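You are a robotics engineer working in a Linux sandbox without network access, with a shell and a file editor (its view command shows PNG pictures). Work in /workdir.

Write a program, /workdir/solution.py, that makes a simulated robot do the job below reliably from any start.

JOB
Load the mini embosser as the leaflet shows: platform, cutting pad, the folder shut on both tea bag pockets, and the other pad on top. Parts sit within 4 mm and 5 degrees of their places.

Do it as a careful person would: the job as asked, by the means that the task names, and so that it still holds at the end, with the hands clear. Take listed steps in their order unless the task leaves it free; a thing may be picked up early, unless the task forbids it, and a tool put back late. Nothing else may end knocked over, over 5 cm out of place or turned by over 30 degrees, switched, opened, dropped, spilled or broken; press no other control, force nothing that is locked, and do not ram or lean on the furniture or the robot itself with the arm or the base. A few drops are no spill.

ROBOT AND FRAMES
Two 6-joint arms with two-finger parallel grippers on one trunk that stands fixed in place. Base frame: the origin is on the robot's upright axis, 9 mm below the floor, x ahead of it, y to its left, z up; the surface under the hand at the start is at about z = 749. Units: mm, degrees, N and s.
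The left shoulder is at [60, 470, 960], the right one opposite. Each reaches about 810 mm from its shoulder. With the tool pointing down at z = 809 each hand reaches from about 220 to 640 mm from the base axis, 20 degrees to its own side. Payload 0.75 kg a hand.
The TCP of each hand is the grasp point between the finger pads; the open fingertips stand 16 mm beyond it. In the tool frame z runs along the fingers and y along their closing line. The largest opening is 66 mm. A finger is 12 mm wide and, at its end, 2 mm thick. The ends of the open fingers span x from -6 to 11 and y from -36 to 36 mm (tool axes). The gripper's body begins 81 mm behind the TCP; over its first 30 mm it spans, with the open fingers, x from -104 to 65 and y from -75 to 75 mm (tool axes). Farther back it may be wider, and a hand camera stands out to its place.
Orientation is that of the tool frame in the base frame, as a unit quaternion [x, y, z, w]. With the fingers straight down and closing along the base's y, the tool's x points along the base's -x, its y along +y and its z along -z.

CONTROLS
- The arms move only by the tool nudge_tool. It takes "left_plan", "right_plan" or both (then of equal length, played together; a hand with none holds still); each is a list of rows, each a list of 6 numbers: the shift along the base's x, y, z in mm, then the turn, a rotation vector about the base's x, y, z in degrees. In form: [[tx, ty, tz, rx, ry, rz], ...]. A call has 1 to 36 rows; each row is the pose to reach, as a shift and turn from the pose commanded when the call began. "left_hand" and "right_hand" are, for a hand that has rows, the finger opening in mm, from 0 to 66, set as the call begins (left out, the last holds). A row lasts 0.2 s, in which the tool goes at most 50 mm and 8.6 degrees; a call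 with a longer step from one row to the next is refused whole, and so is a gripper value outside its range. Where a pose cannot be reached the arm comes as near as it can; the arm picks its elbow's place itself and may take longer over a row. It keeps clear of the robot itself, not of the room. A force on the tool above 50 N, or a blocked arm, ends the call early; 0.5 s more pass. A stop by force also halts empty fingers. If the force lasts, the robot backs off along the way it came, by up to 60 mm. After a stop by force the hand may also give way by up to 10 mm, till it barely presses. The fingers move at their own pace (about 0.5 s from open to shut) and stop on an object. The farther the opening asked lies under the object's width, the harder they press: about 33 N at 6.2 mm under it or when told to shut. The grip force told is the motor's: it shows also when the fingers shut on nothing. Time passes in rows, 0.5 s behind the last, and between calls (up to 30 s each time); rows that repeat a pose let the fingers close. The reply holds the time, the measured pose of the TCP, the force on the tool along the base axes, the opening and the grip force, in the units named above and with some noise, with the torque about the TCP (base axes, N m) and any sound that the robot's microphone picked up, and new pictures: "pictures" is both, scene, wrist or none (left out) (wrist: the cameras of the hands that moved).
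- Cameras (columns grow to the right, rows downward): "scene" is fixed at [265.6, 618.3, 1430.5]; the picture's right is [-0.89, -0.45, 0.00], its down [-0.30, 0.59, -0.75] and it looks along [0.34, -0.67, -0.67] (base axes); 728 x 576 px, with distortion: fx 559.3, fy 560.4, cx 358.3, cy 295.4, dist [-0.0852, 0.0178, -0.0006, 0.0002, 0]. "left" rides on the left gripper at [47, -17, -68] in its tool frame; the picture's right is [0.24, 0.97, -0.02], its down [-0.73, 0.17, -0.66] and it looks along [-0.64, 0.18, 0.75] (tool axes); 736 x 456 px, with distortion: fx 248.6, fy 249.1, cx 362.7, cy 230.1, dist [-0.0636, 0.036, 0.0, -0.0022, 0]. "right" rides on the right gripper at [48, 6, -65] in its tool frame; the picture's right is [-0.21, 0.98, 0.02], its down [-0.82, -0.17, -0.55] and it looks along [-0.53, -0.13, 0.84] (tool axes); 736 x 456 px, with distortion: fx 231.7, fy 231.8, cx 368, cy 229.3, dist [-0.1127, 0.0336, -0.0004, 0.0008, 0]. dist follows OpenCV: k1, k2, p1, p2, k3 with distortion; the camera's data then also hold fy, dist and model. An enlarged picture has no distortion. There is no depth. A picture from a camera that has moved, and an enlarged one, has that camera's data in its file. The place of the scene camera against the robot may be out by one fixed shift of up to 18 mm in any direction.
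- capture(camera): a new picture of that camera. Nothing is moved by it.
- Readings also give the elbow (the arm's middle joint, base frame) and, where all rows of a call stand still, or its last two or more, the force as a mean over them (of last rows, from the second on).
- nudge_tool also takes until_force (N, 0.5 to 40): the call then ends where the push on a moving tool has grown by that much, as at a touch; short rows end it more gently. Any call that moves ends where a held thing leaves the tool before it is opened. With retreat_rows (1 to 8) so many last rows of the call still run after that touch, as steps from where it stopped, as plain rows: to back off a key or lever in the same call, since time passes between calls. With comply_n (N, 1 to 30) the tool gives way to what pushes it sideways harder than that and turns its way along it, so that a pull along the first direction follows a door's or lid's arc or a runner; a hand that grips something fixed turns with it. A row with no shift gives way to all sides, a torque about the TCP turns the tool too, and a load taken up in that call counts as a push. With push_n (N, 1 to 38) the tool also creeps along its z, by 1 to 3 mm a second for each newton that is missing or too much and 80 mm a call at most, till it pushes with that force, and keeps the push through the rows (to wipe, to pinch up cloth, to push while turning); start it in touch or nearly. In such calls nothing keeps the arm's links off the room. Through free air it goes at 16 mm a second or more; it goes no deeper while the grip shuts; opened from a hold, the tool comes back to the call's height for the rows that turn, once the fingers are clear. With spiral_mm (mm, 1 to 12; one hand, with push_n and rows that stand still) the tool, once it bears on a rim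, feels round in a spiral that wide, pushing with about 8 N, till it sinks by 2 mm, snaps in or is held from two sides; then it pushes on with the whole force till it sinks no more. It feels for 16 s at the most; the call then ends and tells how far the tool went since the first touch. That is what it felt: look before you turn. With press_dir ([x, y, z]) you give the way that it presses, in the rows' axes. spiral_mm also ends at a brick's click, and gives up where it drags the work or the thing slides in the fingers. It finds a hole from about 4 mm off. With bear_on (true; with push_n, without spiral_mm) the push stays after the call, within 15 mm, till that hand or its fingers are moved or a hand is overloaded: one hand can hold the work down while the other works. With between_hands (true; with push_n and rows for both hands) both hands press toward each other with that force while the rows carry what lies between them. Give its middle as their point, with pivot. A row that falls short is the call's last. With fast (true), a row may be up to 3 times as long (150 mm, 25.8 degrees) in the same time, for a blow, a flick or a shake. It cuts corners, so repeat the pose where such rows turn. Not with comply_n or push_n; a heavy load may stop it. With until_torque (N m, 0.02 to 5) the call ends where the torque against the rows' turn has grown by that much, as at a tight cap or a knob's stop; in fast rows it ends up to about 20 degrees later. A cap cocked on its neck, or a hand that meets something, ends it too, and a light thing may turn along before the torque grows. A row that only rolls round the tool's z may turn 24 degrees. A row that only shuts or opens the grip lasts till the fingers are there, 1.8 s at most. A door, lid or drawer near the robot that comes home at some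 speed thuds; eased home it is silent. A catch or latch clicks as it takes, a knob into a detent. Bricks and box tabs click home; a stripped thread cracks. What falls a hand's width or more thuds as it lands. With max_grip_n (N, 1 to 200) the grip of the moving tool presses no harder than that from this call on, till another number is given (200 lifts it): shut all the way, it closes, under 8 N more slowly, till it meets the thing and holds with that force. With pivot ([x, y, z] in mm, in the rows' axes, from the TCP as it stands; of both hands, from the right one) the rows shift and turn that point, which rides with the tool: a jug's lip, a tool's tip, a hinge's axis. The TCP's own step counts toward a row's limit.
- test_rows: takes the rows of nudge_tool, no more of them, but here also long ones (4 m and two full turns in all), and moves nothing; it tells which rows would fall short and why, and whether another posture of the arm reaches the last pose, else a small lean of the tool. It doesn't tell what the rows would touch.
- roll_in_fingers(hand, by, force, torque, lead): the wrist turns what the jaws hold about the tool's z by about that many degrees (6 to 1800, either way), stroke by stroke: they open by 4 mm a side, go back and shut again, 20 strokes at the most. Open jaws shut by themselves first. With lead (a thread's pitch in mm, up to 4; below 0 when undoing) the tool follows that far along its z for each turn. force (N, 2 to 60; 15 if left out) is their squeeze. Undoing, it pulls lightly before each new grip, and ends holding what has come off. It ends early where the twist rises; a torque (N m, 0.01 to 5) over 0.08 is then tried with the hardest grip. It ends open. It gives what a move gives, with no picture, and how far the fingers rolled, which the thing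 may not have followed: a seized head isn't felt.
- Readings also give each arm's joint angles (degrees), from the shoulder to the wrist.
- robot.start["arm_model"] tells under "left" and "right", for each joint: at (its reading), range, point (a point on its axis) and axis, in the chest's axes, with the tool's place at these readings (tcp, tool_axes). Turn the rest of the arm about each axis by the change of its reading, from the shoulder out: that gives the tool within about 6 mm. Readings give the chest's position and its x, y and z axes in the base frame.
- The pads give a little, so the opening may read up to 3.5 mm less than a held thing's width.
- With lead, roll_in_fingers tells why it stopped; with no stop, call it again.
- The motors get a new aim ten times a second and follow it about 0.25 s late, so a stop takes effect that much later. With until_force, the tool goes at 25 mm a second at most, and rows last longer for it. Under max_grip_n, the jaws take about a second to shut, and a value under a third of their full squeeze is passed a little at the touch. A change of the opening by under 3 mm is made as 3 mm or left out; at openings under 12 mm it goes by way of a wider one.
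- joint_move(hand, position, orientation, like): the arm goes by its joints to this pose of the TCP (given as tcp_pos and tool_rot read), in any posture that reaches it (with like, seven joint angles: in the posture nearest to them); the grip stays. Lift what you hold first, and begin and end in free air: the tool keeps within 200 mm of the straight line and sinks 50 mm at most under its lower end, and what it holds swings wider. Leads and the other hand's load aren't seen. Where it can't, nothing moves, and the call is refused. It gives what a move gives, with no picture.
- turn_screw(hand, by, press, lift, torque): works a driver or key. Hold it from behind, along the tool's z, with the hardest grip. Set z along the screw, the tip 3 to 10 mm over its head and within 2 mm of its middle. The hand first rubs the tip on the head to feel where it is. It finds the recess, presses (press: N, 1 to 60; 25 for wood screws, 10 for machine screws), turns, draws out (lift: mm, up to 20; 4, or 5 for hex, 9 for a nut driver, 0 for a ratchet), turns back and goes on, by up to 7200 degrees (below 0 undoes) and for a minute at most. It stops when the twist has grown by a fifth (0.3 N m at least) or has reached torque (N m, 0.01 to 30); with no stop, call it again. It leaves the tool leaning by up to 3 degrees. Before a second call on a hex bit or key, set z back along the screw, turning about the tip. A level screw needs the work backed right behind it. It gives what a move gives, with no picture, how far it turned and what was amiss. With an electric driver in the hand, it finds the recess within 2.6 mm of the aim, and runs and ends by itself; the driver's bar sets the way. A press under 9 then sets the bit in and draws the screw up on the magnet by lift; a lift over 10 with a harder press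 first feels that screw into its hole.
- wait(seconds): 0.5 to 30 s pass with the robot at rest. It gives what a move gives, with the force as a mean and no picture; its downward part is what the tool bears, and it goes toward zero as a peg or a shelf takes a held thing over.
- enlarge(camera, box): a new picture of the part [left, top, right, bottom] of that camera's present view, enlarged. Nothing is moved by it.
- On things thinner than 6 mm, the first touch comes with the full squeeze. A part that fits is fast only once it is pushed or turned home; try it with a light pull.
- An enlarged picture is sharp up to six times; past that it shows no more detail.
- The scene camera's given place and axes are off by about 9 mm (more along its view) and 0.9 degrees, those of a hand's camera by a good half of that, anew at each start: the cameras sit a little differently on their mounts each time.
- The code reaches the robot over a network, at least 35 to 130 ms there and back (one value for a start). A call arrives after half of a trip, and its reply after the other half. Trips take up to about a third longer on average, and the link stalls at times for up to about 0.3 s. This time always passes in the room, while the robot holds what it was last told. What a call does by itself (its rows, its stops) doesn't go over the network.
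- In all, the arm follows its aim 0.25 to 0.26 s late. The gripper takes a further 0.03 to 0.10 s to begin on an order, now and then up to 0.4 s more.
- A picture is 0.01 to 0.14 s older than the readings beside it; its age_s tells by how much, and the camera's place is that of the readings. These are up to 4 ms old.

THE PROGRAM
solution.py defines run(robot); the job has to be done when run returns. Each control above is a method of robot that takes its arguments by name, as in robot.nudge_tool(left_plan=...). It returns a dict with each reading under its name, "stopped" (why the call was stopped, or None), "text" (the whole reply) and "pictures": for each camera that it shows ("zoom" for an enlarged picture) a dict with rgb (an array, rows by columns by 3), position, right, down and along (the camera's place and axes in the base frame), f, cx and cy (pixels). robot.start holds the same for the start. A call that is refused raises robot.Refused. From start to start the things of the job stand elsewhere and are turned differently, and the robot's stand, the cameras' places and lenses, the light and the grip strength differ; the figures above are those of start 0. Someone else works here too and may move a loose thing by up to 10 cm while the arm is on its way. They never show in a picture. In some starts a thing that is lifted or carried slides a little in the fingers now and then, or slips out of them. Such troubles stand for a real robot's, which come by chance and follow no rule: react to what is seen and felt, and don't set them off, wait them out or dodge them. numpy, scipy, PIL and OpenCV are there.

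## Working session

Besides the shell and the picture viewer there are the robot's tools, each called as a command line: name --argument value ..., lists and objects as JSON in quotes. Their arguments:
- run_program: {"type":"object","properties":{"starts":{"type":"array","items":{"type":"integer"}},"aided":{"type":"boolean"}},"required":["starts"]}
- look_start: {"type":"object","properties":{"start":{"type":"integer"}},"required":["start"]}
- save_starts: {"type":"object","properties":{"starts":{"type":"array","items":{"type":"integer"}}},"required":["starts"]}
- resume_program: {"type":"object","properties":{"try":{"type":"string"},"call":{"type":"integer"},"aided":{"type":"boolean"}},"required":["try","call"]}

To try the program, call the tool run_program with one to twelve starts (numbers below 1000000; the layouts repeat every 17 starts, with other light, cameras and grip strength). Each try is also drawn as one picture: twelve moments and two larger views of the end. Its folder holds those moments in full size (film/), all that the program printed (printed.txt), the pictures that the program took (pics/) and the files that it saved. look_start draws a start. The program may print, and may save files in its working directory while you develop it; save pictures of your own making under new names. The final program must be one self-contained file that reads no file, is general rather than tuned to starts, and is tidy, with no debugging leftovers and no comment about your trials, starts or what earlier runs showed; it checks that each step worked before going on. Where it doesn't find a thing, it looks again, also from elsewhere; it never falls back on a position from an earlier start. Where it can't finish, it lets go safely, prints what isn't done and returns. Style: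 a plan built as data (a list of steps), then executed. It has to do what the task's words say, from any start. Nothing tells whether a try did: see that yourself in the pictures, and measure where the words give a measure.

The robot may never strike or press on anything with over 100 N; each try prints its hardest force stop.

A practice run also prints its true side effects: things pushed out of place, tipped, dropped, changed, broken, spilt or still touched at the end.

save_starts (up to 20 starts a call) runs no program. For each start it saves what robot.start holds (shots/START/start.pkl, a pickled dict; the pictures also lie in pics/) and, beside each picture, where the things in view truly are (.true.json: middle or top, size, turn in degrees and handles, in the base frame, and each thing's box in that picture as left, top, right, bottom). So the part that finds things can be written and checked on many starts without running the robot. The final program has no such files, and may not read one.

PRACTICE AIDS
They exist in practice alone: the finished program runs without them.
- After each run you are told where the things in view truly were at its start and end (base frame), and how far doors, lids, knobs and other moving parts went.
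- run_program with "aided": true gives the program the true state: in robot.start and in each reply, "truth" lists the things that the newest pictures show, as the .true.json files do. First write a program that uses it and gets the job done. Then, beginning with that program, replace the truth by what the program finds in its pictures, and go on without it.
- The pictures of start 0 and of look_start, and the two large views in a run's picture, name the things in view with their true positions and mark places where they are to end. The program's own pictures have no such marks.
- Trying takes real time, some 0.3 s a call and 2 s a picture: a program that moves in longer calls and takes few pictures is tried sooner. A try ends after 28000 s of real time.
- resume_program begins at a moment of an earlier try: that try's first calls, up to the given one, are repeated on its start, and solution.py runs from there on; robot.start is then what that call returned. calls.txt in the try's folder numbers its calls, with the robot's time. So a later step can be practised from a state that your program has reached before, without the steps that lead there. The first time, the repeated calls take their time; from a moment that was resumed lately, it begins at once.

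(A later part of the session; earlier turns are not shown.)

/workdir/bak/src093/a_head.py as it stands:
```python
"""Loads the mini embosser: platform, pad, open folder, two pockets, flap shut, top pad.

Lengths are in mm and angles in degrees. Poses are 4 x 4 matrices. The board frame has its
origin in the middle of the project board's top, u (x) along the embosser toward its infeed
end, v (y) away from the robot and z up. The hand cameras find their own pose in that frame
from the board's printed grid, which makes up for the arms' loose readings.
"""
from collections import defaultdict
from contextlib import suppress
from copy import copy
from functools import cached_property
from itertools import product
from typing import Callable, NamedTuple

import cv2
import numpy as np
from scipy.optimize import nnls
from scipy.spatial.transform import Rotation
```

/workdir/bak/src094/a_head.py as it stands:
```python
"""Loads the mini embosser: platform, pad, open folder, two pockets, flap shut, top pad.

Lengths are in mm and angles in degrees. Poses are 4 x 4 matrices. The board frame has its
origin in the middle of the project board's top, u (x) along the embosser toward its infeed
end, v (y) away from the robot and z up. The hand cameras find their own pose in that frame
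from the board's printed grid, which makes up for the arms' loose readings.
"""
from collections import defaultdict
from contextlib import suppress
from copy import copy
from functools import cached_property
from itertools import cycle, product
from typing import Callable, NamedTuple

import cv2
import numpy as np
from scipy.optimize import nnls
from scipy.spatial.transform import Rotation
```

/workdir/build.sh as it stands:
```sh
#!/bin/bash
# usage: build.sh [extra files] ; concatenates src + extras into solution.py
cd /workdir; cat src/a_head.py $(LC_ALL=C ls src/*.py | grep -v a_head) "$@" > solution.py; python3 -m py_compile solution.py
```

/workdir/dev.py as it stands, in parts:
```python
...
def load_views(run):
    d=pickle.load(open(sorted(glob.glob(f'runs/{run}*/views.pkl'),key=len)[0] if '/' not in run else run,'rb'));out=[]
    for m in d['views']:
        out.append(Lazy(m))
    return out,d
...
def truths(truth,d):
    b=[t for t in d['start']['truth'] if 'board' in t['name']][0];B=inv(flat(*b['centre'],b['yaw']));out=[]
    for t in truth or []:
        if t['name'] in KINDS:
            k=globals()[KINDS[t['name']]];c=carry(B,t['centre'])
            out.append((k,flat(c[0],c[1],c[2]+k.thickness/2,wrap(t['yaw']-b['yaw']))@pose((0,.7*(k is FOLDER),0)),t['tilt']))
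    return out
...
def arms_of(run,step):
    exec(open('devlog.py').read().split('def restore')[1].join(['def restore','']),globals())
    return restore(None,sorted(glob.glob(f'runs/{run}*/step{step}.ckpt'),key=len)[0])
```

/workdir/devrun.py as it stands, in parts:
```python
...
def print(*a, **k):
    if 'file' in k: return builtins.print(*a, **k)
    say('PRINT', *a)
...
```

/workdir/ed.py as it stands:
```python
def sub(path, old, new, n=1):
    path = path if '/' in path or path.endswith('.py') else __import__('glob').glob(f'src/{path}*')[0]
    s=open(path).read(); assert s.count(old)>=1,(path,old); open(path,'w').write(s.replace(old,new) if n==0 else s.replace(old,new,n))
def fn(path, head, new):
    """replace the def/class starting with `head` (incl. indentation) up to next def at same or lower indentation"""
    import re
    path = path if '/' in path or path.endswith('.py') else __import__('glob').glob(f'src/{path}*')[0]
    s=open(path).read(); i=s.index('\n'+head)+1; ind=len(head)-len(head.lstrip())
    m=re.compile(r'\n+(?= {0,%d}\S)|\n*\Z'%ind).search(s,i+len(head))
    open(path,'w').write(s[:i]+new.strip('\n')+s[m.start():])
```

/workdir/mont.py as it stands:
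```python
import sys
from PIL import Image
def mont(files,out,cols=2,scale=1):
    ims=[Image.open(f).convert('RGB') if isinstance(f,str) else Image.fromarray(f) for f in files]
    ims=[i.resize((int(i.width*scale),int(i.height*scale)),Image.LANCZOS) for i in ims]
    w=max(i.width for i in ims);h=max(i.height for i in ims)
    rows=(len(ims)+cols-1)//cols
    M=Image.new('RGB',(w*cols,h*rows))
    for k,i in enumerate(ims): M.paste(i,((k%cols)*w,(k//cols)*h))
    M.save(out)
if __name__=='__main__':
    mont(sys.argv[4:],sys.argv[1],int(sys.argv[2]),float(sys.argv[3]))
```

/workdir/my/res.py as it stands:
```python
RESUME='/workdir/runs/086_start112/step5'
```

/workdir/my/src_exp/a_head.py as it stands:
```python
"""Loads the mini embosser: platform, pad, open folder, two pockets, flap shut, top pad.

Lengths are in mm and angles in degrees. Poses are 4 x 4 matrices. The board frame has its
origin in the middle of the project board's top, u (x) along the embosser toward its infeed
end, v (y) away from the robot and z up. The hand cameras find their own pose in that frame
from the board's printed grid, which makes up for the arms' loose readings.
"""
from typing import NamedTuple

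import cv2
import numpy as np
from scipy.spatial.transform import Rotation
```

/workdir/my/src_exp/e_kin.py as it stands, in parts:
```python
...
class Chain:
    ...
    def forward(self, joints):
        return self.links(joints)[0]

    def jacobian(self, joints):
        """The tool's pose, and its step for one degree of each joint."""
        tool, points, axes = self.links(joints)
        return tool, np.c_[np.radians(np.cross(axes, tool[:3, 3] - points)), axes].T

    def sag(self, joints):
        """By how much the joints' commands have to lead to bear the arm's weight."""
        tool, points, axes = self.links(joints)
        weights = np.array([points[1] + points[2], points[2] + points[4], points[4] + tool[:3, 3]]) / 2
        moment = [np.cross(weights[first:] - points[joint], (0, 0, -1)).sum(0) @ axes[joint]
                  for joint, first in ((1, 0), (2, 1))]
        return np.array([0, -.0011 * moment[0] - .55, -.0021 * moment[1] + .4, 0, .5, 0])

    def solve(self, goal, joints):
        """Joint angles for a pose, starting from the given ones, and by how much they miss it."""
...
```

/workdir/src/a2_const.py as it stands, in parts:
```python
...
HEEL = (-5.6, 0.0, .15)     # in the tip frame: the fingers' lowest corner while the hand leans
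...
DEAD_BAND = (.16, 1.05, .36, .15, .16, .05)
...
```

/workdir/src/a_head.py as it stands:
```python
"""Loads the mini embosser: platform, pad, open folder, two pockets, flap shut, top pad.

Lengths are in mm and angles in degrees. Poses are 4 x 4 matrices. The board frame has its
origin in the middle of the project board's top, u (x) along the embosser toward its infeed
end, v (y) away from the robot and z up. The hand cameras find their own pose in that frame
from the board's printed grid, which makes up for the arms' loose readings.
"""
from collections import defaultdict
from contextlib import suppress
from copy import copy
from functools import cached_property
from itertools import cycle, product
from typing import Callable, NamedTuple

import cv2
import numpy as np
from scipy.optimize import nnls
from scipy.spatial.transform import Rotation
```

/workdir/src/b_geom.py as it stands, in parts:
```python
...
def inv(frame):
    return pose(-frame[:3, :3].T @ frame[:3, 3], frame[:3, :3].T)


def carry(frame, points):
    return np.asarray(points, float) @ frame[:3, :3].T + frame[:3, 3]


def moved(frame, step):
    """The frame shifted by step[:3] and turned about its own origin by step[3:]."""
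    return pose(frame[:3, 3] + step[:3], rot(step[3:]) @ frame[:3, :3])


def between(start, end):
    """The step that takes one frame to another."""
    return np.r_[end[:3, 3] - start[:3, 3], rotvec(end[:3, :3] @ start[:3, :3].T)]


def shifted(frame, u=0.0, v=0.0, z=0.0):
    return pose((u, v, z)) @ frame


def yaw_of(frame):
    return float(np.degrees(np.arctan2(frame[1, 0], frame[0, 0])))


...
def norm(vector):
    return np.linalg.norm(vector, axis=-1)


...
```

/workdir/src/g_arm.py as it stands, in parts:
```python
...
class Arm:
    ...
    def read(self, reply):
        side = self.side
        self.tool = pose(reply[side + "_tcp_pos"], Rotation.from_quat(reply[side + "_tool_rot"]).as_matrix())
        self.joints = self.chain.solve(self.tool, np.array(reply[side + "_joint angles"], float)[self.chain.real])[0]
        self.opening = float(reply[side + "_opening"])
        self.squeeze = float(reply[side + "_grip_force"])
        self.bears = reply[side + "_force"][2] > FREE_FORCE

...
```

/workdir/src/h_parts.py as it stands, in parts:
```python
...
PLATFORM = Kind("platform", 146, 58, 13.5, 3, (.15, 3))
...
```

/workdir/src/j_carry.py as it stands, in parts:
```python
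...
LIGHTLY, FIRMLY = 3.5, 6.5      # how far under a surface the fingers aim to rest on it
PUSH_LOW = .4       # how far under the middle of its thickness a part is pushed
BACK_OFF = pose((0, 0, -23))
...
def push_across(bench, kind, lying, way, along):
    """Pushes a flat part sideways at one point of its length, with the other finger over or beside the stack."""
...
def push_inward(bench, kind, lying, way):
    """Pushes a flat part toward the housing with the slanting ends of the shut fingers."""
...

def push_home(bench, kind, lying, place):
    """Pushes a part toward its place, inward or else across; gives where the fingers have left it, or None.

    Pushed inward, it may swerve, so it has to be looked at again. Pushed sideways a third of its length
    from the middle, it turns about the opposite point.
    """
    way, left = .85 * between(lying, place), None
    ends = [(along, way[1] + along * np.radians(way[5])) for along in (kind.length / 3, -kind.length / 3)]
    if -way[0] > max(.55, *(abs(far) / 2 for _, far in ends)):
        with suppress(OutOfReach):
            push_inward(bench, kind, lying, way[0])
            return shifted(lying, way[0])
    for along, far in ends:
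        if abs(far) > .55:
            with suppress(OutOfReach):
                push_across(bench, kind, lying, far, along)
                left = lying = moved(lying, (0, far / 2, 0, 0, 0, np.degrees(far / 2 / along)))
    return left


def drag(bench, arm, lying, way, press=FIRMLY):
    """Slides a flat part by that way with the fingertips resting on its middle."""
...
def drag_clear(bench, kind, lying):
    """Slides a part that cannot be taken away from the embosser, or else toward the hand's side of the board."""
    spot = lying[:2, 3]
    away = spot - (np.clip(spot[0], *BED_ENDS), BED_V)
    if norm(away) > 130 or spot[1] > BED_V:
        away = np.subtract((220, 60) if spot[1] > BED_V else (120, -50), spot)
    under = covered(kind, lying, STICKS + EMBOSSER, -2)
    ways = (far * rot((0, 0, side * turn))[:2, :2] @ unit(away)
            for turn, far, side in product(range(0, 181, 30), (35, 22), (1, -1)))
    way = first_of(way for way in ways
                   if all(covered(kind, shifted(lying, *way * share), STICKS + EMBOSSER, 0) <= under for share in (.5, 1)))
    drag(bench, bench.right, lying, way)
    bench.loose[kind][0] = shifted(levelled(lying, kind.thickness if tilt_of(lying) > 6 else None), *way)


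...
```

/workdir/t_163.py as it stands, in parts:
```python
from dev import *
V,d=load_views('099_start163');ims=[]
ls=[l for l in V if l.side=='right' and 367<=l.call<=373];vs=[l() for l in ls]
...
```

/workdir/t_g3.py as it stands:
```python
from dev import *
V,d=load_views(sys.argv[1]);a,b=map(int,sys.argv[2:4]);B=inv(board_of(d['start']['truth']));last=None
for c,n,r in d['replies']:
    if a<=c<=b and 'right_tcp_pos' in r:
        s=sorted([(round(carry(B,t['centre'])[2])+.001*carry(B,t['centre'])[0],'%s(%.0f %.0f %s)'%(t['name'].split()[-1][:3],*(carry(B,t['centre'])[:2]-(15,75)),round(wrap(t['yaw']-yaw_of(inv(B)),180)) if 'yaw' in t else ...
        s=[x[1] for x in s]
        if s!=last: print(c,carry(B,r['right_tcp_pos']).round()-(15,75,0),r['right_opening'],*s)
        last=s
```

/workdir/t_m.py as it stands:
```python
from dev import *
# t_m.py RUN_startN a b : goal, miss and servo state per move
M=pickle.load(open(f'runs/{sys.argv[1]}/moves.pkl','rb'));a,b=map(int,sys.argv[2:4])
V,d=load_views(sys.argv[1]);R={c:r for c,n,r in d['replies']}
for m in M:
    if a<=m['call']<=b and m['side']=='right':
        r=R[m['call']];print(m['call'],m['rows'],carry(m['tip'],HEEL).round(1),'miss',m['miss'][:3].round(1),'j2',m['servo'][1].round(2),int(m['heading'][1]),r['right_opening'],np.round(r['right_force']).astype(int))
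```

```bash
cd /workdir && echo "RESUME='/workdir/runs/099_start163/step7'" > my/res.py; ./build.sh devlog.py devrun.py my/res.py; grep -v " hand \[" runs/099_start163/dev.txt | head -12 | cut -c1-140; python3 - <<'E'
from dev import *
V,d=load_views('099_start163');last=None
for c,n,r in d['replies'][:200]:
    T=[(t[1][:3,3].round().tolist(),round(yaw_of(t[1])),t[2]) for t in truths(r.get('truth'),d) if t[0] is PLATFORM]
    if T and (last is None or norm(np.subtract(T[0][0],last[0][0]))>12): print(c,T,end=' ');last=T
E
```

```text
[29] slid [-233.7 -119.    14.2] 170.8 t0 [-4. 26.] TRUE[-237.  -87.   14.] 171.0 t0 
[44] slid
[57] took platform [200.5  94.2  13.7] 168.5 t0 TRUE[201.  92.   7.] 168.0 t0  open 58.0 27.3 held [-5.2   0.   -6.99]
[59] !! stopped in row 14 (right hand): the held thing left the tool; the commanded pose is now the measured one []
[59] PRINT the platform on the embosser's bed: the right arm did not get there: stopped in row 14 (right hand): the held thing left the tool
[67] CHECK platform None TRUE[220.  89.   7.] 108.0 t0   
[82] slid
[97] slid
[112] slid
[117] PRINT the platform on the embosser's bed: the platform lies where it cannot be taken
[124] CHECK platform None TRUE[213.  82.   7.] 110.0 t0   
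[144] slid
1 [([225.0, 95.0, 14.0], 169, 0)] 34 [([190.0, 110.0, 14.0], 169, 0)] 41 [([199.0, 94.0, 14.0], 168, 0)] 58 [([200.0, 91.0, 26.0], 168, 0)] 59 [([220.0, 89.0, 14.0], 108, 0)] 138 [([209.0, 71.0, 14.0], 110, 0)] 162 [([208.0, 63.0, 30.0], 109, 1)] 163 [([253.0, 76.0, 28.0], 6, 1)] 170 [([255.0, 78.0, 16.0], 0, 0)] 188 [([256.0, 75.0, 31.0], 0, 0)] 189 [([181.0, 74.0, 64.0], 0, 0)] 190 [([22.0, 74.0, 67.0], 0, 12)] 194 [([15.0, 76.0, 55.0], 0, 12)] 
```

resume_program --try "099_start163" --call 356 --aided true

```text
start 163: the program ran to its end; ended at 1186 s after 141 calls; force stops 0; side effects: none; picture: runs/100_start163/film.png
truly, at the start (base frame, mm): mini platform middle [619.0, -229.0, 758.0], turned 84.0 degrees; mini cutting pad middle [526.0, -232.0, 763.0], turned -86.0 degrees; mini embossing folder middle [374.0, 211.0, 765.0], turned 86.0 degrees; small tea bag pocket middle [389.0, 53.0, 762.0], turned -80.0 degrees; small tea bag pocket middle [398.0, -62.0, 762.0], turned -88.0 degrees; mini cutting pad middle [423.0, -241.0, 763.0], turned -84.0 degrees; mini folder flap middle [317.0, 215.0, 765.0], turned to 180.0 degrees (shut 0.0, open 180.0); mini crank middle [551.0, 83.0, 818.0], turned to -0.0 degrees (shut 0.0, open 360.0); grey project board middle [505.0, -13.0, 751.0], turned -85.0 degrees; mini embosser middle [574.0, 55.0, 800.0], turned -85.0 degrees; mini roller middle [572.0, 78.0, 771.0], turned to -0.0 degrees (shut 0.0, open 360.0)
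truly, at the end (base frame, mm): mini platform middle [581.0, -22.0, 788.0], turned -85.0 degrees; mini cutting pad middle [581.0, -23.0, 805.0], turned -86.0 degrees; mini embossing folder middle [579.0, -21.0, 799.0], turned -87.0 degrees; small tea bag pocket middle [583.0, -54.0, 801.0], turned -87.0 degrees; small tea bag pocket middle [580.0, 11.0, 801.0], turned -86.0 degrees; mini cutting pad middle [579.0, -22.0, 796.0], turned -86.0 degrees; mini folder flap middle [579.0, -21.0, 803.0], turned to -0.0 degrees (shut 0.0, open 180.0); mini crank middle [551.0, 83.0, 818.0], turned to -0.7 degrees (shut 0.0, open 360.0); mini embosser middle [574.0, 56.0, 800.0], turned -85.0 degrees; grey project board middle [505.0, -13.0, 751.0], turned -85.0 degrees; mini roller middle [572.0, 78.0, 771.0], turned to -0.7 degrees (shut 0.0, open 360.0); leaflet middle [787.0, 131.0, 872.0], turned -89.0 degrees
truly, parts that move: mini folder flap turns from 0 (shut) to 180 (open) degrees: 180 at the start, -0 to 180 on the way, -0 at the end; mini crank turns from 0 (shut) to 360 (open) degrees: -0 at the start, -0.7 to -0 on the way, -0.7 at the end; mini roller turns from 0 (shut) to 360 (open) degrees: -0 at the start, -0.7 to -0 on the way, -0.7 at the end
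```

```bash
cd /workdir && grep -v " hand \[" runs/100_start163/dev.txt | cut -c1-140; python3 t_m.py 099_start163 71 82 | cut -c1-100;  python3 t_m.py 099_start163 31 44 | cut -c1-100
```

```text
[0] misfit [ 0.   2.9 -2.2] 1.38 0.43
[10] pushed 44 -1.0
[12] misfit [ 0.   2.8 -2.3] 1.44 0.48
[21] pushed 44 -0.9
[23] misfit [ 0.   2.  -3.6] 1.33 0.49
[34] pushed 44 0.7
[36] misfit [ 0.   2.2 -2.8] 1.26 0.41
[51] slid
[55] misfit [ 0.  -3.4 -4.9] 1.58 1.2
[63] slid
[67] misfit [ 0.6 -0.2 -2.3] 0.56 0.41
[83] PRINT the other pad on top: the right hand has come down on something
[91] CHECK cutting pad None TRUE[15. 73. 45.] -1.0 t0   TRUE[14. 73. 48.] -2.0 t0 
[113] took cutting pad [213.6 -37.2   8.9] 7.4 t12 TRUE[213. -36.  10.] 8.0 t12  open 57.7 3.0 held [0.91 0.   1.03]
[125] CHECK cutting pad [15.5 78.  55.7] 0.8 t0 TRUE[16. 78. 54.] 0.0 t0   TRUE[14. 73. 48.] -2.0 t0 
[137] slid
[141] CHECK cutting pad [15.5 76.  55.7] 0.0 t0 TRUE[17. 75. 54.] -1.0 t0   TRUE[14. 73. 48.] -2.0 t0 
[141] checkpoint step8
[141] cpu 21.824674527000003
72 43 [221.6  84.3  41.1] miss [-1.1  4.9  2.6] j2 [-1.05  1.17  0.01] 1 12.3 [4 2 4]
73 6 [220.1  88.6  15.7] miss [ 0.3 -1.8 -2.1] j2 [-1.05  1.17  0.  ] 1 12.3 [-14  -6   4]
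74 1 [219.4  89.9  17. ] miss [-0.4 -0.6 -0.7] j2 [-1.05  1.17  0.  ] 1 12.3 [-8 -3  4]
75 4 [218.9  92.1  12.3] miss [-0.5  2.2  5.2] j2 [-1.07  1.17 -0.02] 1 12.3 [1 3 6]
76 15 [203.   66.8  12.1] miss [1.1 6.2 6.3] j2 [-1.07  1.17 -0.02] -1 12.3 [14  6 -4]
77 5 [201.1  62.6  12.1] miss [-0.1  5.7  6.4] j2 [-1.07  1.17 -0.02] -1 12.3 [13  6 -4]
78 4 [200.7  62.5  12.2] miss [-0.9  6.7  6.5] j2 [-1.07  1.17 -0.02] 1 12.3 [4 0 7]
79 5 [200.6  62.3  12.2] miss [-1.8  7.6  6.5] j2 [-1.07  1.17 -0.02] 1 12.3 [9 4 6]
80 5 [202.1  57.8  12.3] miss [-1.1  4.1  6.6] j2 [-1.07  1.17 -0.02] -1 12.3 [12  7 -4]
81 3 [202.7  59.9  12.2] miss [-0.3  4.5  6.4] j2 [-1.07  1.17 -0.02] 1 12.3 [-15  -7   8]
82 5 [205.5  50.   37.8] miss [-0.3  1.7  1.1] j2 [-1.07  1.17 -0.02] -1 12.3 [13  7 -8]
32 6 [223.9 -72.5 111.8] miss [-0.4 -1.1  0.6] j2 [-0.83  1.03 -0.02] -1 66.1 [12  2 -5]
33 12 [ 32.3  61.8 124.5] miss [-0.7  0.6  6.1] j2 [-0.7   0.94  0.01] 1 66.1 [-17 -11   1]
34 11 [239.8  97.5  64.8] miss [0.3 1.1 1. ] j2 [-0.37  0.99  0.03] 1 66.1 [-9 -2  3]
37 43 [194.   99.8  39.6] miss [0.4 0.4 1.3] j2 [-0.49  0.98 -0.  ] 1 11.8 [4 2 4]
38 6 [190.9 109.3  15.6] miss [ 0.3 -1.1 -1.9] j2 [-0.22  1.    0.03] 1 11.8 [-17  -8   3]
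39 1 [190.4 110.5  16.5] miss [-0.3  0.1 -1. ] j2 [-0.22  1.    0.01] 1 11.8 [-16 -10   4]
40 4 [188.9 111.4  12.2] miss [-1.4  0.9  5.3] j2 [-0.33  0.99 -0.07] 1 11.8 [-5 -3  8]
41 15 [203.9  83.1  12.2] miss [-3.4  2.3  6.6] j2 [-0.33  0.99 -0.07] -1 11.5 [14  8 -1]
42 4 [204.1  83.3  12.1] miss [-5.2  3.9  6.5] j2 [-0.33  0.99 -0.07] 1 11.8 [ 4  4 10]
43 5 [206.6  80.2  11.9] miss [-4.5  2.3  6.3] j2 [-0.33  0.99 -0.07] -1 11.5 [13  9 -4]
44 7 [211.4  66.3  31.2] miss [ 1.6 -2.3 -5.4] j2 [-0.33  0.99 -0.07] -1 11.8 [15  7 -6]
```

```bash
cd /workdir && python3 - <<'E'
from ed import *
fn('j_', 'def push_home(', '''
def push_home(bench, kind, lying, place):
    """Pushes a part toward its place, inward or else across; gives where the fingers have left it, or None.

    Pushed inward, it may swerve, so it has to be looked at again. Pushed sideways a third of its length
    from the middle, it turns about the opposite point.
    """
    way, left = .85 * between(lying, place), None
    ends = sorted(((way[1] + along * np.radians(way[5]), along) for along in (kind.length / 3, -kind.length / 3)),
                  key=lambda end: -abs(end[0]))
    if -way[0] > max(LEAST_PUSH, abs(ends[0][0]) / 2):
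        with suppress(OutOfReach):
            push_inward(bench, kind, lying, way[0])
            return shifted(lying, way[0])
    with suppress(OutOfReach):
        for far, along in ends:
            if abs(far) > LEAST_PUSH:
                push_across(bench, kind, lying, far, along)
                left = lying = moved(lying, (0, far / 2, 0, 0, 0, np.degrees(far / 2 / along)))
    return left
''')
sub('j_', "PUSH_LOW = .4 ", "LEAST_PUSH = .55\nPUSH_LOW = .4 ")
sub('j_', "    drag(bench, bench.right, lying, way)\n", "    drag(bench, bench.right, lying, way, FIRMLY + .4 * kind.thickness)\n")
E
python3 t_m.py 100_start163 76 84 | cut -c1-100; python3 t_m.py 100_start163 40 51 | cut -c1-100; python3 t_g3.py 100_start163 38 52 | cut -c1-120
```

```text
76 4 [215.6 -22.6  24.6] miss [-3.  13.3 10. ] j2 [-0.54  1.68 -0.22] -1 66.1 [ 6  3 -5]
77 3 [216.8 -23.3  22.9] miss [-1.8 12.5  8.2] j2 [-0.57  1.68 -0.17] -1 66.1 [14  3 -6]
78 4 [216.2 -23.8  23. ] miss [-2.5 12.   8.3] j2 [-0.61  1.68 -0.15] -1 66.1 [ 7  1 -4]
79 4 [216.  -22.4  24.1] miss [-2.7 13.5  9.4] j2 [-0.63  1.68 -0.11] -1 66.1 [12  2 -5]
80 3 [217.2 -23.8  22.5] miss [-1.5 12.1  7.8] j2 [-0.64  1.68 -0.08] -1 66.1 [12  2 -6]
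81 4 [217.1 -24.1  22.2] miss [-1.6 11.7  7.5] j2 [-0.68  1.68 -0.1 ] -1 66.1 [13  2 -6]
83 5 [217.2 -24.7   7.4] miss [-1.6 11.1  4.2] j2 [-0.68  1.68 -0.07] 1 66.1 [ 7 -4 14]
40 6 [19.3 76.3 51.8] miss [ 4.3  0.7 -4.9] j2 [0.67 1.31 0.07] 1 11.5 [-21 -19   3]
41 3 [17.8 76.2 51.8] miss [ 2.8  0.7 -4.9] j2 [0.96 1.33 0.12] 1 11.8 [-10 -11   3]
42 3 [16.9 75.6 51.6] miss [ 1.9  0.1 -5.1] j2 [1.09 1.34 0.17] 1 11.8 [-18 -20   3]
43 3 [17.  75.6 51.6] miss [ 1.9  0.1 -5.1] j2 [1.21 1.35 0.22] 1 11.8 [-19 -20   4]
44 3 [16.8 75.2 51.5] miss [ 1.7 -0.3 -5.2] j2 [1.29 1.35 0.23] 1 11.8 [-1 -2  5]
45 3 [16.  74.8 51.7] miss [ 1.  -0.7 -5. ] j2 [1.39 1.36 0.26] 1 11.8 [1 1 5]
46 3 [15.4 73.7 51.9] miss [ 0.2 -1.9 -4.9] j2 [1.46 1.36 0.27] 1 11.8 [-17 -18   4]
47 3 [14.9 74.  51.6] miss [-0.2 -1.6 -5.1] j2 [1.54 1.37 0.27] 1 11.5 [12 12  7]
48 1 [14.7 74.6 51.4] miss [-0.2  0.7  2.2] j2 [1.63 1.37 0.29] 1 11.5 [-1 -1  9]
49 4 [14.5 74.1 51.5] miss [-0.4  1.9  3.6] j2 [1.63 1.37 0.29] -1 11.5 [21 20  1]
50 2 [15.1 72.8 51.4] miss [-0.   1.8  3.6] j2 [1.63 1.37 0.29] -1 11.5 [13 11  0]
51 7 [18.8 59.8 64.9] miss [  0.6  -1.5 -11.3] j2 [1.63 1.37 0.29] -1 11.5 [16 16 -4]
38 [ 12. -10. 136.] 11.5 pad(2 1 -1) fol(1 1 -2) poc(-32 5 -1) poc(32 1 -3) fla(1 1 -0.0)
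40 [ 7. -3. 67.] 11.5 pad(2 1 -1) fol(-0 1 -2) poc(-32 5 -1) poc(32 1 -3) fla(-0 1 -0.0)
41 [ 5. -3. 67.] 11.8 pad(2 1 -1) fol(-1 1 -2) poc(-34 5 -1) poc(31 1 -3) fla(-1 1 -0.0)
42 [ 5. -3. 67.] 11.8 pad(2 1 -1) fol(-2 0 -2) poc(-34 4 -1) poc(30 0 -3) fla(-2 0 -0.0)
43 [ 5. -3. 67.] 11.8 pad(2 1 -1) fol(-2 0 -2) poc(-35 4 -1) poc(30 0 -3) fla(-2 0 -0.0)
44 [ 4. -4. 67.] 11.8 pad(2 1 0) fol(-2 0 -2) poc(-35 3 -1) poc(30 0 -3) fla(-2 0 -0.0)
45 [ 4. -4. 67.] 11.8 pad(2 1 0) fol(-3 0 -2) poc(-35 3 -1) poc(29 0 -3) fla(-3 0 -0.0)
46 [ 3. -5. 67.] 11.8 pad(1 -1 0) fol(-4 -2 -2) poc(-36 2 -1) poc(28 -0 -3) fla(-4 -2 -0.0)
47 [ 3. -5. 67.] 11.5 pad(-0 0 0) fol(-4 -1 -1) poc(-36 2 -1) poc(28 -0 -3) fla(-4 -1 -0.0)
48 [ 2. -4. 67.] 11.5 pad(-0 0 0) fol(-4 -1 -1) poc(-36 3 -1) poc(28 1 -3) fla(-4 -1 -0.0)
49 [ 2. -5. 67.] 11.5 pad(-0 0 -1) fol(-4 -1 -2) poc(-36 2 -1) poc(28 -0 -3) fla(-4 -1 -0.0)
50 [ 3. -6. 67.] 11.5 pad(1 -1 -1) fol(-5 -3 -2) poc(-36 1 -1) poc(28 -1 -3) fla(-5 -3 -0.0)
51 [  7. -19.  80.] 11.5 pad(0 -2 -1) fol(-4 -5 -3) poc(-36 -1 -3) poc(29 -6 -4) fla(-4 -5 -0.0)
```

```bash
cd /workdir && cat src/e_kin.py | sed -n 1,54p | grep -A12 "def sag\|def jacobian"; cat > t_off.py <<'E'
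from dev import *
L,R=arms_of(sys.argv[2],'1');ch=R.chain
M=[m for m in pickle.load(open(f'runs/{sys.argv[1]}/moves.pkl','rb')) if m['side']=='right']
band=np.array(DEAD_BAND)*1.1
a,b,k=map(int,sys.argv[3:6])
for m in [m for m in M if a<=m['call']<=b and m['rows']>3][::k]:
    e=between(ch.forward(m['got']+m['sag']+band*m['heading']),ch.forward(m['command']))
    print(m['call'],m['rows'],m['tip'][:3,3].round(),e.round(1))
E
python3 t_off.py 099_start163 099_start163 20 356 7; python3 t_off.py 100_start163 099_start163 1 90 3
```

```text
    def jacobian(self, joints):
        """The tool's pose, and its step for one degree of each joint."""
        tool, points, axes = self.links(joints)
        return tool, np.c_[np.radians(np.cross(axes, tool[:3, 3] - points)), axes].T

    def sag(self, joints):
        """By how much the joints' commands have to lead to bear the arm's weight."""
        tool, points, axes = self.links(joints)
        weights = np.array([points[1] + points[2], points[2] + points[4], points[4] + tool[:3, 3]]) / 2
        moment = [np.cross(weights[first:] - points[joint], (0, 0, -1)).sum(0) @ axes[joint]
                  for joint, first in ((1, 0), (2, 1))]
        return np.array([0, -.0011 * moment[0] - .55, -.0021 * moment[1] + .4, 0, .5, 0])

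    def solve(self, goal, joints):
        """Joint angles for a pose, starting from the given ones, and by how much they miss it."""
        scale = np.array([1, 1, 1, 3, 3, 3.0])
        for _ in range(40):
            tool, slope = self.jacobian(joints)
32 6 [220. -72. 116.] [ 0.2 -1.1  2.3 -0.3  0.1 -0.7]
42 4 [203.  88.  15.] [-4.3 -5.2 -3.1 -0.7  1.1 -0.2]
61 5 [226.  83.  64.] [ 2.9  0.9 15.1  0.7 -1.   0.2]
73 6 [219.  93.  19.] [ 2.3  1.4 14.1 -0.4 -0.1  0.2]
82 5 [204.  55.  41.] [ 2.   0.1 13.6 -0.7  0.3 -0.2]
94 15 [201.  69.  15.] [-1.8  0.9  7.2 -0.4  0.7 -0.2]
105 42 [214.  83.  46.] [ 2.4  0.8 13.3 -0.4  0.2 -0.1]
113 4 [205.  42.  56.] [ 1.5  0.8 12.4 -0.2  0.5 -0.2]
126 5 [272.  83.  85.] [ 2.4  1.4 14.2 -0.4 -0.5 -0.8]
140 4 [205.  59.  15.] [-4.7  2.2  5.3 -0.9  1.4 -0.1]
149 5 [264.  45.  87.] [ 3.4  0.8 11.8 -0.4 -0.4 -1.1]
174 10 [264.  79.  67.] [ 1.9  0.5 12.2 -0.5 -0.5 -0.9]
191 4 [17. 75. 54.] [ 2.7  1.8 15.8 -0.1 -0.4 -1. ]
208 4 [222. -99.  19.] [ 3.7  1.4 15.1 -0.6 -0.8 -0.5]
231 6 [ 29.  73. 125.] [ 2.9  0.7 10.8 -0.3 -0.1 -1. ]
260 40 [ -4. -66. 148.] [ 1.2  2.3 12.4 -0.7  0.2 -0.1]
282 6 [ 55.  98. 145.] [ 2.2  0.9 12.7 -0.5 -0.2 -0.9]
297 11 [-13.  69.  74.] [ 2.6 -0.8 11.1 -0.6 -0.7 -0.6]
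316 4 [ -95. -108.   27.] [ 2.8  2.1 14.2 -0.3 -0.4 -0.5]
328 5 [ -8. 103.  99.] [ 2.9 -0.1  9.9 -0.8 -0.5 -0.8]
342 7 [37. 69. 79.] [ 2.4 -0.4  9.2 -0.5 -0.6 -0.7]
1 5 [53. 74. 73.] [ 2.1  1.1 12.  -0.2 -0.2 -0.6]
9 4 [55. 74. 54.] [ 1.7  1.4 11.3 -0.6  0.4 -0.7]
12 5 [ 29.  74. 123.] [ 2.7  1.9 11.7 -0.1 -0.1 -1.1]
18 4 [55. 70. 53.] [ 1.6  1.5 14.3 -0.1 -0.4 -0.4]
22 5 [ 64.  63. 115.] [ 1.8  1.6 13.8 -0.2 -0.2 -0.6]
26 6 [55. 74. 60.] [ 2.3  1.5 11.2 -0.3  0.  -1.1]
36 8 [ 31.  76. 122.] [ 1.4  1.5 10.4 -0.2 -0.2 -0.6]
49 4 [13. 79. 54.] [-2.1 -0.2 -1.5 -0.8  1.5 -0.1]
55 44 [ 27.  70. 119.] [ 0.5  0.7  9.  -0.6  0.2 -0.6]
60 4 [ 9. 75. 55.] [ 0.2 -0.2  6.8 -1.   0.6  0.2]
67 44 [ 28.  69. 124.] [ 1.8  1.9  8.8 -0.5  0.1 -0.8]
70 5 [228.  14.  70.] [ 1.4  1.9 11.9 -0.6 -0.2 -1.1]
74 4 [210. -24.  26.] [ 2.1  1.  11.2 -0.7 -0.2 -0.8]
78 4 [212. -25.  27.] [ 2.2  0.8 10.  -0.4 -0.3 -0.6]
83 5 [213. -26.  11.] [-1.4  0.2  3.3 -1.1  0.   0.2]
90 13 [ 27.  75. 121.] [ 3.5  0.4 10.3 -0.1 -0.3 -1.1]
```

```bash
cd /workdir
cat > t_sv0.py <<'E'
from dev import *
out=[]
for p in sorted(glob.glob('runs/09[4569]*/moves.pkl')+glob.glob('runs/10[1-9]*/moves.pkl')):
    run=p.split('/')[1]
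    if not glob.glob(f'runs/{run}/step1.ckpt'): continue
    arms=dict(zip(('left','right'),arms_of(run,'1')));V,d=load_views(p.replace('moves','views'));R={c:r for c,n,r in d['replies']}
    M=pickle.load(open(p,'rb'))
    for side,arm in arms.items():
        seq=[];last=0
        for m in M:
            if m['side']!=side: continue
            cut=any((R[c].get('stopped') and side in R[c]['stopped']) or (side+' hand out of reach') in R[c].get('text','') for c in range(last+1,m['call']))
            last=m['call'];J=arm.chain.jacobian(m['got'])[1]
            seq.append(dict(call=m['call'],J=J,lag=m['command']-m['got']-m['sag'],travel=m['got']-m['start'],want=m['path'][-1]-m['start'],heading=m['heading'],rows=m['rows'],cut=cut,t=R[m['call']]['t'],
                 fz=R[m['call']][side+'_force'][2],z=carry(m['tip'],HEEL)[2],miss=m['miss'],q=m['got'],load=R[m['call']][side+'_grip_force'],op=R[m['call']][side+'_opening'],servo=m['servo']))
        for a,b in zip(seq,seq[1:]): a['press']=np.allclose(a['servo'],b['servo']) or a['fz']>9
        seq[-1]['press']=False
        out.append((run,side,seq))
pickle.dump(out,open('my/sv.pkl','wb'));print(len(out),sum(len(s[2]) for s in out))
E
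python3 t_sv0.py
cat > t_sv.py <<'E'
import pickle,numpy as np,sys
from scipy.optimize import minimize
np.set_printoptions(precision=2,suppress=True,linewidth=200)
D=pickle.load(open('my/sv.pkl','rb'));BAND=np.array((.16, 1.05, .36, .15, .16, .05))
names='nxy nz nr tau drift0 drift1 r lag0 band0 bdrift rb'.split();P0=np.array([.7,1.4,.2,3,.01,.003,.05,.15,.15,.003,.04])
def run(P,detail=False):
    nxy,nz,nr,tau,d0,d1,r,lag0,band0,bd,rb=P;nll=0;E=[];jit=np.array([nxy,nxy,nz,nr,nr,nr]);fin=[]
    for name,side,seq in D:
        x=np.r_[np.zeros(6),BAND,np.zeros(12)];C=np.diag(np.r_[lag0*(.5+BAND),band0*BAND+.02,3,3,6,.5,.5,.5,jit]**2);t=0
        for k,m in enumerate(seq):
            f=np.exp(-(m['t']-t)/tau);t=m['t'];A=np.r_[np.ones(18),[f]*6];x=A*x;far=np.sqrt(np.abs(m['travel'][:5]).max())
            C=C*np.outer(A,A)+np.diag(np.r_[(d0+d1*far)*(.5+BAND),bd*far*BAND,np.zeros(6),jit*np.sqrt(1-f*f)]**2)
            if m['cut']: C[12:18,12:18]+=np.diag([8,8,12,1.5,1.5,1.5])**2
            if m['press']: continue
            Ji=np.linalg.inv(m['J']);h=m['heading'].copy();base=x[:6]+Ji@(x[12:18]+x[18:])
            e=m['J']@(m['lag']-base-x[6:12]*h)
            sure=(np.abs(m['travel'])>.05)|(m['rows']>3)
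            ok=sure[:3].all() and (np.abs(h[:3])==1).all()
            h=np.where(sure,h,np.clip((m['lag']-base)/x[6:12],-1,1));use=np.abs(h)==1
            if ok and k>8 and not m['cut']: E.append(np.r_[e[:3],m['miss'][[1,0,2]],m['rows']])
            if not use.any(): continue
            H=np.c_[np.eye(6),np.diag(h),Ji,Ji][use];y=m['lag'][use]-H@x;S=H@C@H.T+np.diag((r+rb*BAND[use])**2)
            q=y@np.linalg.solve(S,y);n=use.sum();nu=6
            nll+=.5*np.linalg.slogdet(S)[1]+(nu+n)/2*np.log1p(q/nu)
            K=C@H.T@np.linalg.inv(S)/max(1,q/(3*n));x=x+K@y;C=C-K@H@C
        fin.append((name,side,x))
    return (np.array(E),fin) if detail else nll
def rep(P):
    E,fin=run(P,True)
    for lab,s in (('short',E[:,6]<=2),('mid',(E[:,6]>2)&(E[:,6]<=7)),('long',E[:,6]>7)):
        print(lab,s.sum(),'new',np.sqrt((E[s,:3]**2).mean(0)),np.percentile(np.abs(E[s,:3]),[50,98],0).ravel(),'old',np.sqrt((E[s,3:6]**2).mean(0)),np.percentile(np.abs(E[s,3:6]),[50,98],0).ravel())
    return fin
if __name__=='__main__':
    rep(P0)
    o=minimize(lambda l:run(np.exp(l)),np.log(P0),method='L-BFGS-B',options=dict(maxiter=14,eps=.02));P=np.exp(o.x)
    print(dict(zip(names,P.round(4).tolist())));fin=rep(P)
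    X=np.array([x for n,s,x in fin if s=='right']);print(X.mean(0)[:18],X.std(0)[:18],sep='\n')
E
time python3 t_sv.py
```

```text
36 3809
short 353 new [0.84 0.62 1.45] [0.51 0.37 0.82 2.04 1.49 3.51] old [1.05 0.76 1.6 ] [0.62 0.49 0.9  2.72 1.79 4.48]
mid 1410 new [0.88 0.68 1.63] [0.52 0.4  0.77 2.12 1.6  3.72] old [1.33 0.94 2.15] [0.69 0.56 0.88 3.09 2.52 5.4 ]
long 844 new [0.86 0.75 1.52] [0.51 0.48 0.94 2.23 1.95 3.57] old [2.2  2.56 2.64] [0.98 0.9  1.33 5.87 7.81 7.  ]
{'nxy': 0.4243, 'nz': 0.5636, 'nr': 0.1597, 'tau': 1.938, 'drift0': 0.0082, 'drift1': 0.002, 'r': 0.0305, 'lag0': 0.3775, 'band0': 0.122, 'bdrift': 0.0057, 'rb': 0.0481}
short 353 new [0.85 0.62 1.44] [0.54 0.36 0.82 2.07 1.53 3.29] old [1.05 0.76 1.6 ] [0.62 0.49 0.9  2.72 1.79 4.48]
mid 1410 new [0.89 0.68 1.65] [0.51 0.41 0.74 2.16 1.57 3.98] old [1.33 0.94 2.15] [0.69 0.56 0.88 3.09 2.52 5.4 ]
long 844 new [0.86 0.76 1.59] [0.49 0.47 1.   2.16 1.96 3.68] old [2.2  2.56 2.64] [0.98 0.9  1.33 5.87 7.81 7.  ]
[ 0.04  0.06  0.12  0.16 -0.42 -0.09  0.15  1.09  0.38  0.11  0.19  0.11 -1.37 -1.63  2.42  0.11  0.08  0.07]
[0.04 0.09 0.12 0.08 0.07 0.14 0.02 0.1  0.06 0.02 0.03 0.02 3.42 2.   8.55 0.9  0.81 1.  ]
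real	1m31.461s
user	1m31.245s
sys	0m0.049s
```

```bash
cd /workdir && python3 - <<'E'
import re
s=open('t_sv.py').read()
s=s.replace("E.append(np.r_[e[:3],m['miss'][[1,0,2]],m['rows']])","E.append(np.r_[e[:3],m['miss'][[1,0,2]],m['rows'],-(Ji@e)*h,m['want'],h,seq[k-1]['heading'],int(name[9:]),m['call'],side=='right',m['z'],m['load'],m['op']])")
open('t_sv.py','w').write(s)
E
cat > t_sv2.py <<'E'
from t_sv import *
P=np.array([.5,.8,.17,2.2,.008,.002,.03,.3,.12,.005,.05]);rep(P)
E,_=run(P,True);E=E[E[:,33]==1];over=E[:,7:13];want=E[:,13:19];h=E[:,19:25];was=E[:,25:31]
for j in (0,1,2):
  for rev in (0,1):
    o=[]
    for lo,hi in ((0,.3),(.3,1),(1,3),(3,8),(8,99)):
        for sg in (1,-1):
            s=((h[:,j]!=was[:,j])==rev)&(np.abs(want[:,j])>lo)&(np.abs(want[:,j])<=hi)&(h[:,j]==sg)
            o.append('%+.2f/%.2f(%d)'%(np.mean(over[s,j]),np.std(over[s,j]),s.sum()) if s.sum()>3 else '-')
    print(j,rev,*o)
big=E[np.argsort(-np.abs(E[:,2]))[:14]]
for b in big: print(int(b[31]),int(b[32]),'rows',int(b[6]),'ez %.1f'%-b[2],'over',b[7:10],'want',b[13:16],'z%.0f'%b[34])
for lab,s in (('platform',(E[:,35]>10)&(E[:,36]>50)),('none',E[:,35]<1)): print(lab,s.sum(),-E[s,2].mean())
print({int(k):round(float(np.median(np.abs(E[E[:,31]==k,2]))),1) for k in np.unique(E[:,31])})
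E
python3 t_sv2.py
```

```text
short 353 new [0.84 0.61 1.43] [0.54 0.36 0.84 2.07 1.51 3.24] old [1.05 0.76 1.6 ] [0.62 0.49 0.9  2.72 1.79 4.48]
mid 1410 new [0.89 0.68 1.64] [0.51 0.41 0.74 2.16 1.57 3.97] old [1.33 0.94 2.15] [0.69 0.56 0.88 3.09 2.52 5.4 ]
long 844 new [0.85 0.75 1.56] [0.5  0.47 0.98 2.12 1.94 3.66] old [2.2  2.56 2.64] [0.98 0.9  1.33 5.87 7.81 7.  ]
0 0 +0.04/0.08(278) +0.06/0.08(195) -0.01/0.10(128) +0.01/0.08(75) -0.00/0.12(63) +0.02/0.07(44) -0.01/0.11(88) -0.00/0.12(63) -0.02/0.12(103) +0.00/0.16(47)
0 1 +0.02/0.13(150) +0.02/0.08(194) -0.00/0.08(190) +0.01/0.08(109) -0.00/0.08(67) -0.02/0.20(53) -0.02/0.10(63) +0.00/0.11(116) -0.01/0.13(122) +0.00/0.09(120)
1 0 +0.08/0.15(102) +0.02/0.15(29) +0.03/0.24(128) -0.03/0.24(20) +0.01/0.20(304) -0.04/0.24(96) -0.05/0.21(194) +0.01/0.19(295) +0.01/0.23(171) +0.15/0.21(101)
1 1 +0.02/0.12(18) +0.04/0.23(60) +0.07/0.48(58) -0.07/0.44(39) -0.02/0.37(67) -0.14/0.26(77) -0.02/0.24(128) -0.04/0.22(154) -0.16/1.83(181) +0.00/0.20(46)
2 0 +0.12/0.25(100) +0.09/0.23(125) -0.03/0.41(106) +0.09/0.25(106) -0.04/0.27(199) +0.01/0.49(79) -0.09/0.66(170) -0.00/0.45(60) -0.02/0.27(186) +0.12/0.54(114)
2 1 +0.05/0.30(100) +0.10/0.22(55) -0.01/0.30(115) +0.04/0.42(70) -0.17/0.46(75) -0.05/0.35(58) -0.08/0.34(72) -0.12/0.34(107) -0.02/0.33(127) -0.28/3.17(244)
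133 273 rows 7 ez 18.1 over [-0.14  1.28  0.97] want [ 0.8  -3.53 -6.25] z133
130 303 rows 5 ez 13.5 over [-0.27  1.22 -0.27] want [-1.43 -0.48  1.53] z51
130 288 rows 5 ez 13.3 over [-0.18  1.21 -0.13] want [-1.4  -0.43  1.6 ] z51
163 496 rows 7 ez -11.8 over [-0.38  0.44  0.69] want [-5.62 -7.5  27.26] z71
163 452 rows 8 ez 10.4 over [-0.01  0.78 -0.73] want [  0.14 -11.2    1.47] z113
163 164 rows 20 ez -9.3 over [0.13 2.02 2.2 ] want [-4.4   0.34 -1.66] z20
163 519 rows 9 ez -8.8 over [ 1.29  2.2  -4.59] want [0.28 0.93 4.35] z117
133 196 rows 4 ez -7.2 over [-0.02  0.46  0.51] want [0.13 0.02 2.87] z16
127 44 rows 4 ez -7.2 over [ 0.02 -0.87  0.31] want [-0.02 -1.85 -0.39] z17
128 43 rows 4 ez -6.8 over [ 0.05 -0.84 -0.  ] want [ 0.   -2.75  0.51] z21
130 42 rows 4 ez -6.5 over [-0.08 -0.9   0.27] want [-0.   -2.28 -0.23] z20
127 45 rows 4 ez -6.3 over [-0.   -0.32 -0.6 ] want [-0.02 -1.87 -0.4 ] z16
163 453 rows 11 ez 5.8 over [ 0.15 -0.24  0.49] want [ 20.25  22.33 -40.98] z119
163 511 rows 5 ez -5.5 over [-0.05 -2.79 -6.64] want [ 6.14  2.06 -9.29] z103
platform 154 -1.394210633736057
none 1764 0.14243397559995222
{118: 0.8, 127: 0.9, 128: 0.6, 129: 1.1, 130: 1.0, 131: 0.8, 132: 0.8, 133: 0.9, 134: 0.9, 135: 0.6, 136: 0.7, 137: 0.7, 138: 0.7, 139: 0.7, 146: 1.0, 163: 0.9}
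```

```bash
cd /workdir && cat > t_sv3.py <<'E'
from dev import *
D=pickle.load(open('my/sv.pkl','rb'));band=np.array((.15, 1.09, .38, .11, .19, .11));L,R=arms_of('096_start130','1')
for name,side,seq in D:
    for k,m in enumerate(seq):
        if m['cut'] and side=='right':
            f=lambda ms:np.median([(a['J']@(a['lag']-band*a['heading'])) for a in ms if not a['press'] and a['rows']>2],0)
            print(name,m['call'],(f(seq[k:k+5])-f(seq[k-7:k])).round(1),(m['J']@R.chain.sag(m['q'])).round(1),(m['J']@seq[k]['servo'][:,0]).round(1)[:3])
E
python3 t_sv3.py 2>/dev/null | head -12
```

```text
096_start128 46 [ 1.2 -0.3  4.4 -0.5 -0.2 -0.1] [ 3.6 -0.4 13.8 -0.1 -1.5  0.3] [-0.2 -0.7  3.3]
096_start131 163 [ 2.   1.9  5.5  0.6 -0.2  0. ] [ 3.5  4.8 18.8  1.4 -1.   0.1] [-0.1 -1.4  3.1]
096_start135 155 [ 1.9  1.9  4.5  0.7 -0.3  0.2] [ 2.4  5.2 16.4  1.4 -0.6  0.1] [-0.1 -1.1  3.6]
096_start137 148 [-0.1  1.2  0.6 -0.1 -0.2  0.3] [ 2.2  3.1  8.8  0.8 -0.6  0.1] [0.4 0.2 2.5]
096_start139 215 [ 0.9  0.6  1.6  0.3 -0.2  0.2] [ 3.   0.9  8.2  0.4 -1.1  0.2] [ 0.  -1.2  3. ]
099_start163 61 [ 2.2  1.7 10.5 -0.3 -0.7 -0.7] [ 4.   1.8 22.2  0.8 -1.7 -0. ] [ 0.5 -0.6  5.6]
099_start163 448 [nan nan nan nan nan nan] [ 4.5  1.8 14.   0.6 -1.4  0.3] [-18.3  -7.9 -29.7]
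099_start163 481 [nan nan nan nan nan nan] [ 4.6  2.1 14.4  0.7 -1.5  0.3] [-29.5 -15.9 -62.8]
099_start163 515 [13.4  4.9 20.4  6.1  0.3 -0.1] [ 1.6  1.  23.9  1.  -1.8  0.3] [-25.3 -10.5 -49.8]
099_start163 524 [14.5  5.3 26.   9.2 -3.2 -1.8] [ 1.2  0.9 24.3  1.  -1.8  0.2] [-18.3  -9.1 -35.1]
099_start163 529 [ 5.9  6.2 15.8 11.2 -7.  -4.5] [ 1.4  0.9 13.7  0.7 -1.3  0.2] [-40.5 -13.7 -28.9]
```

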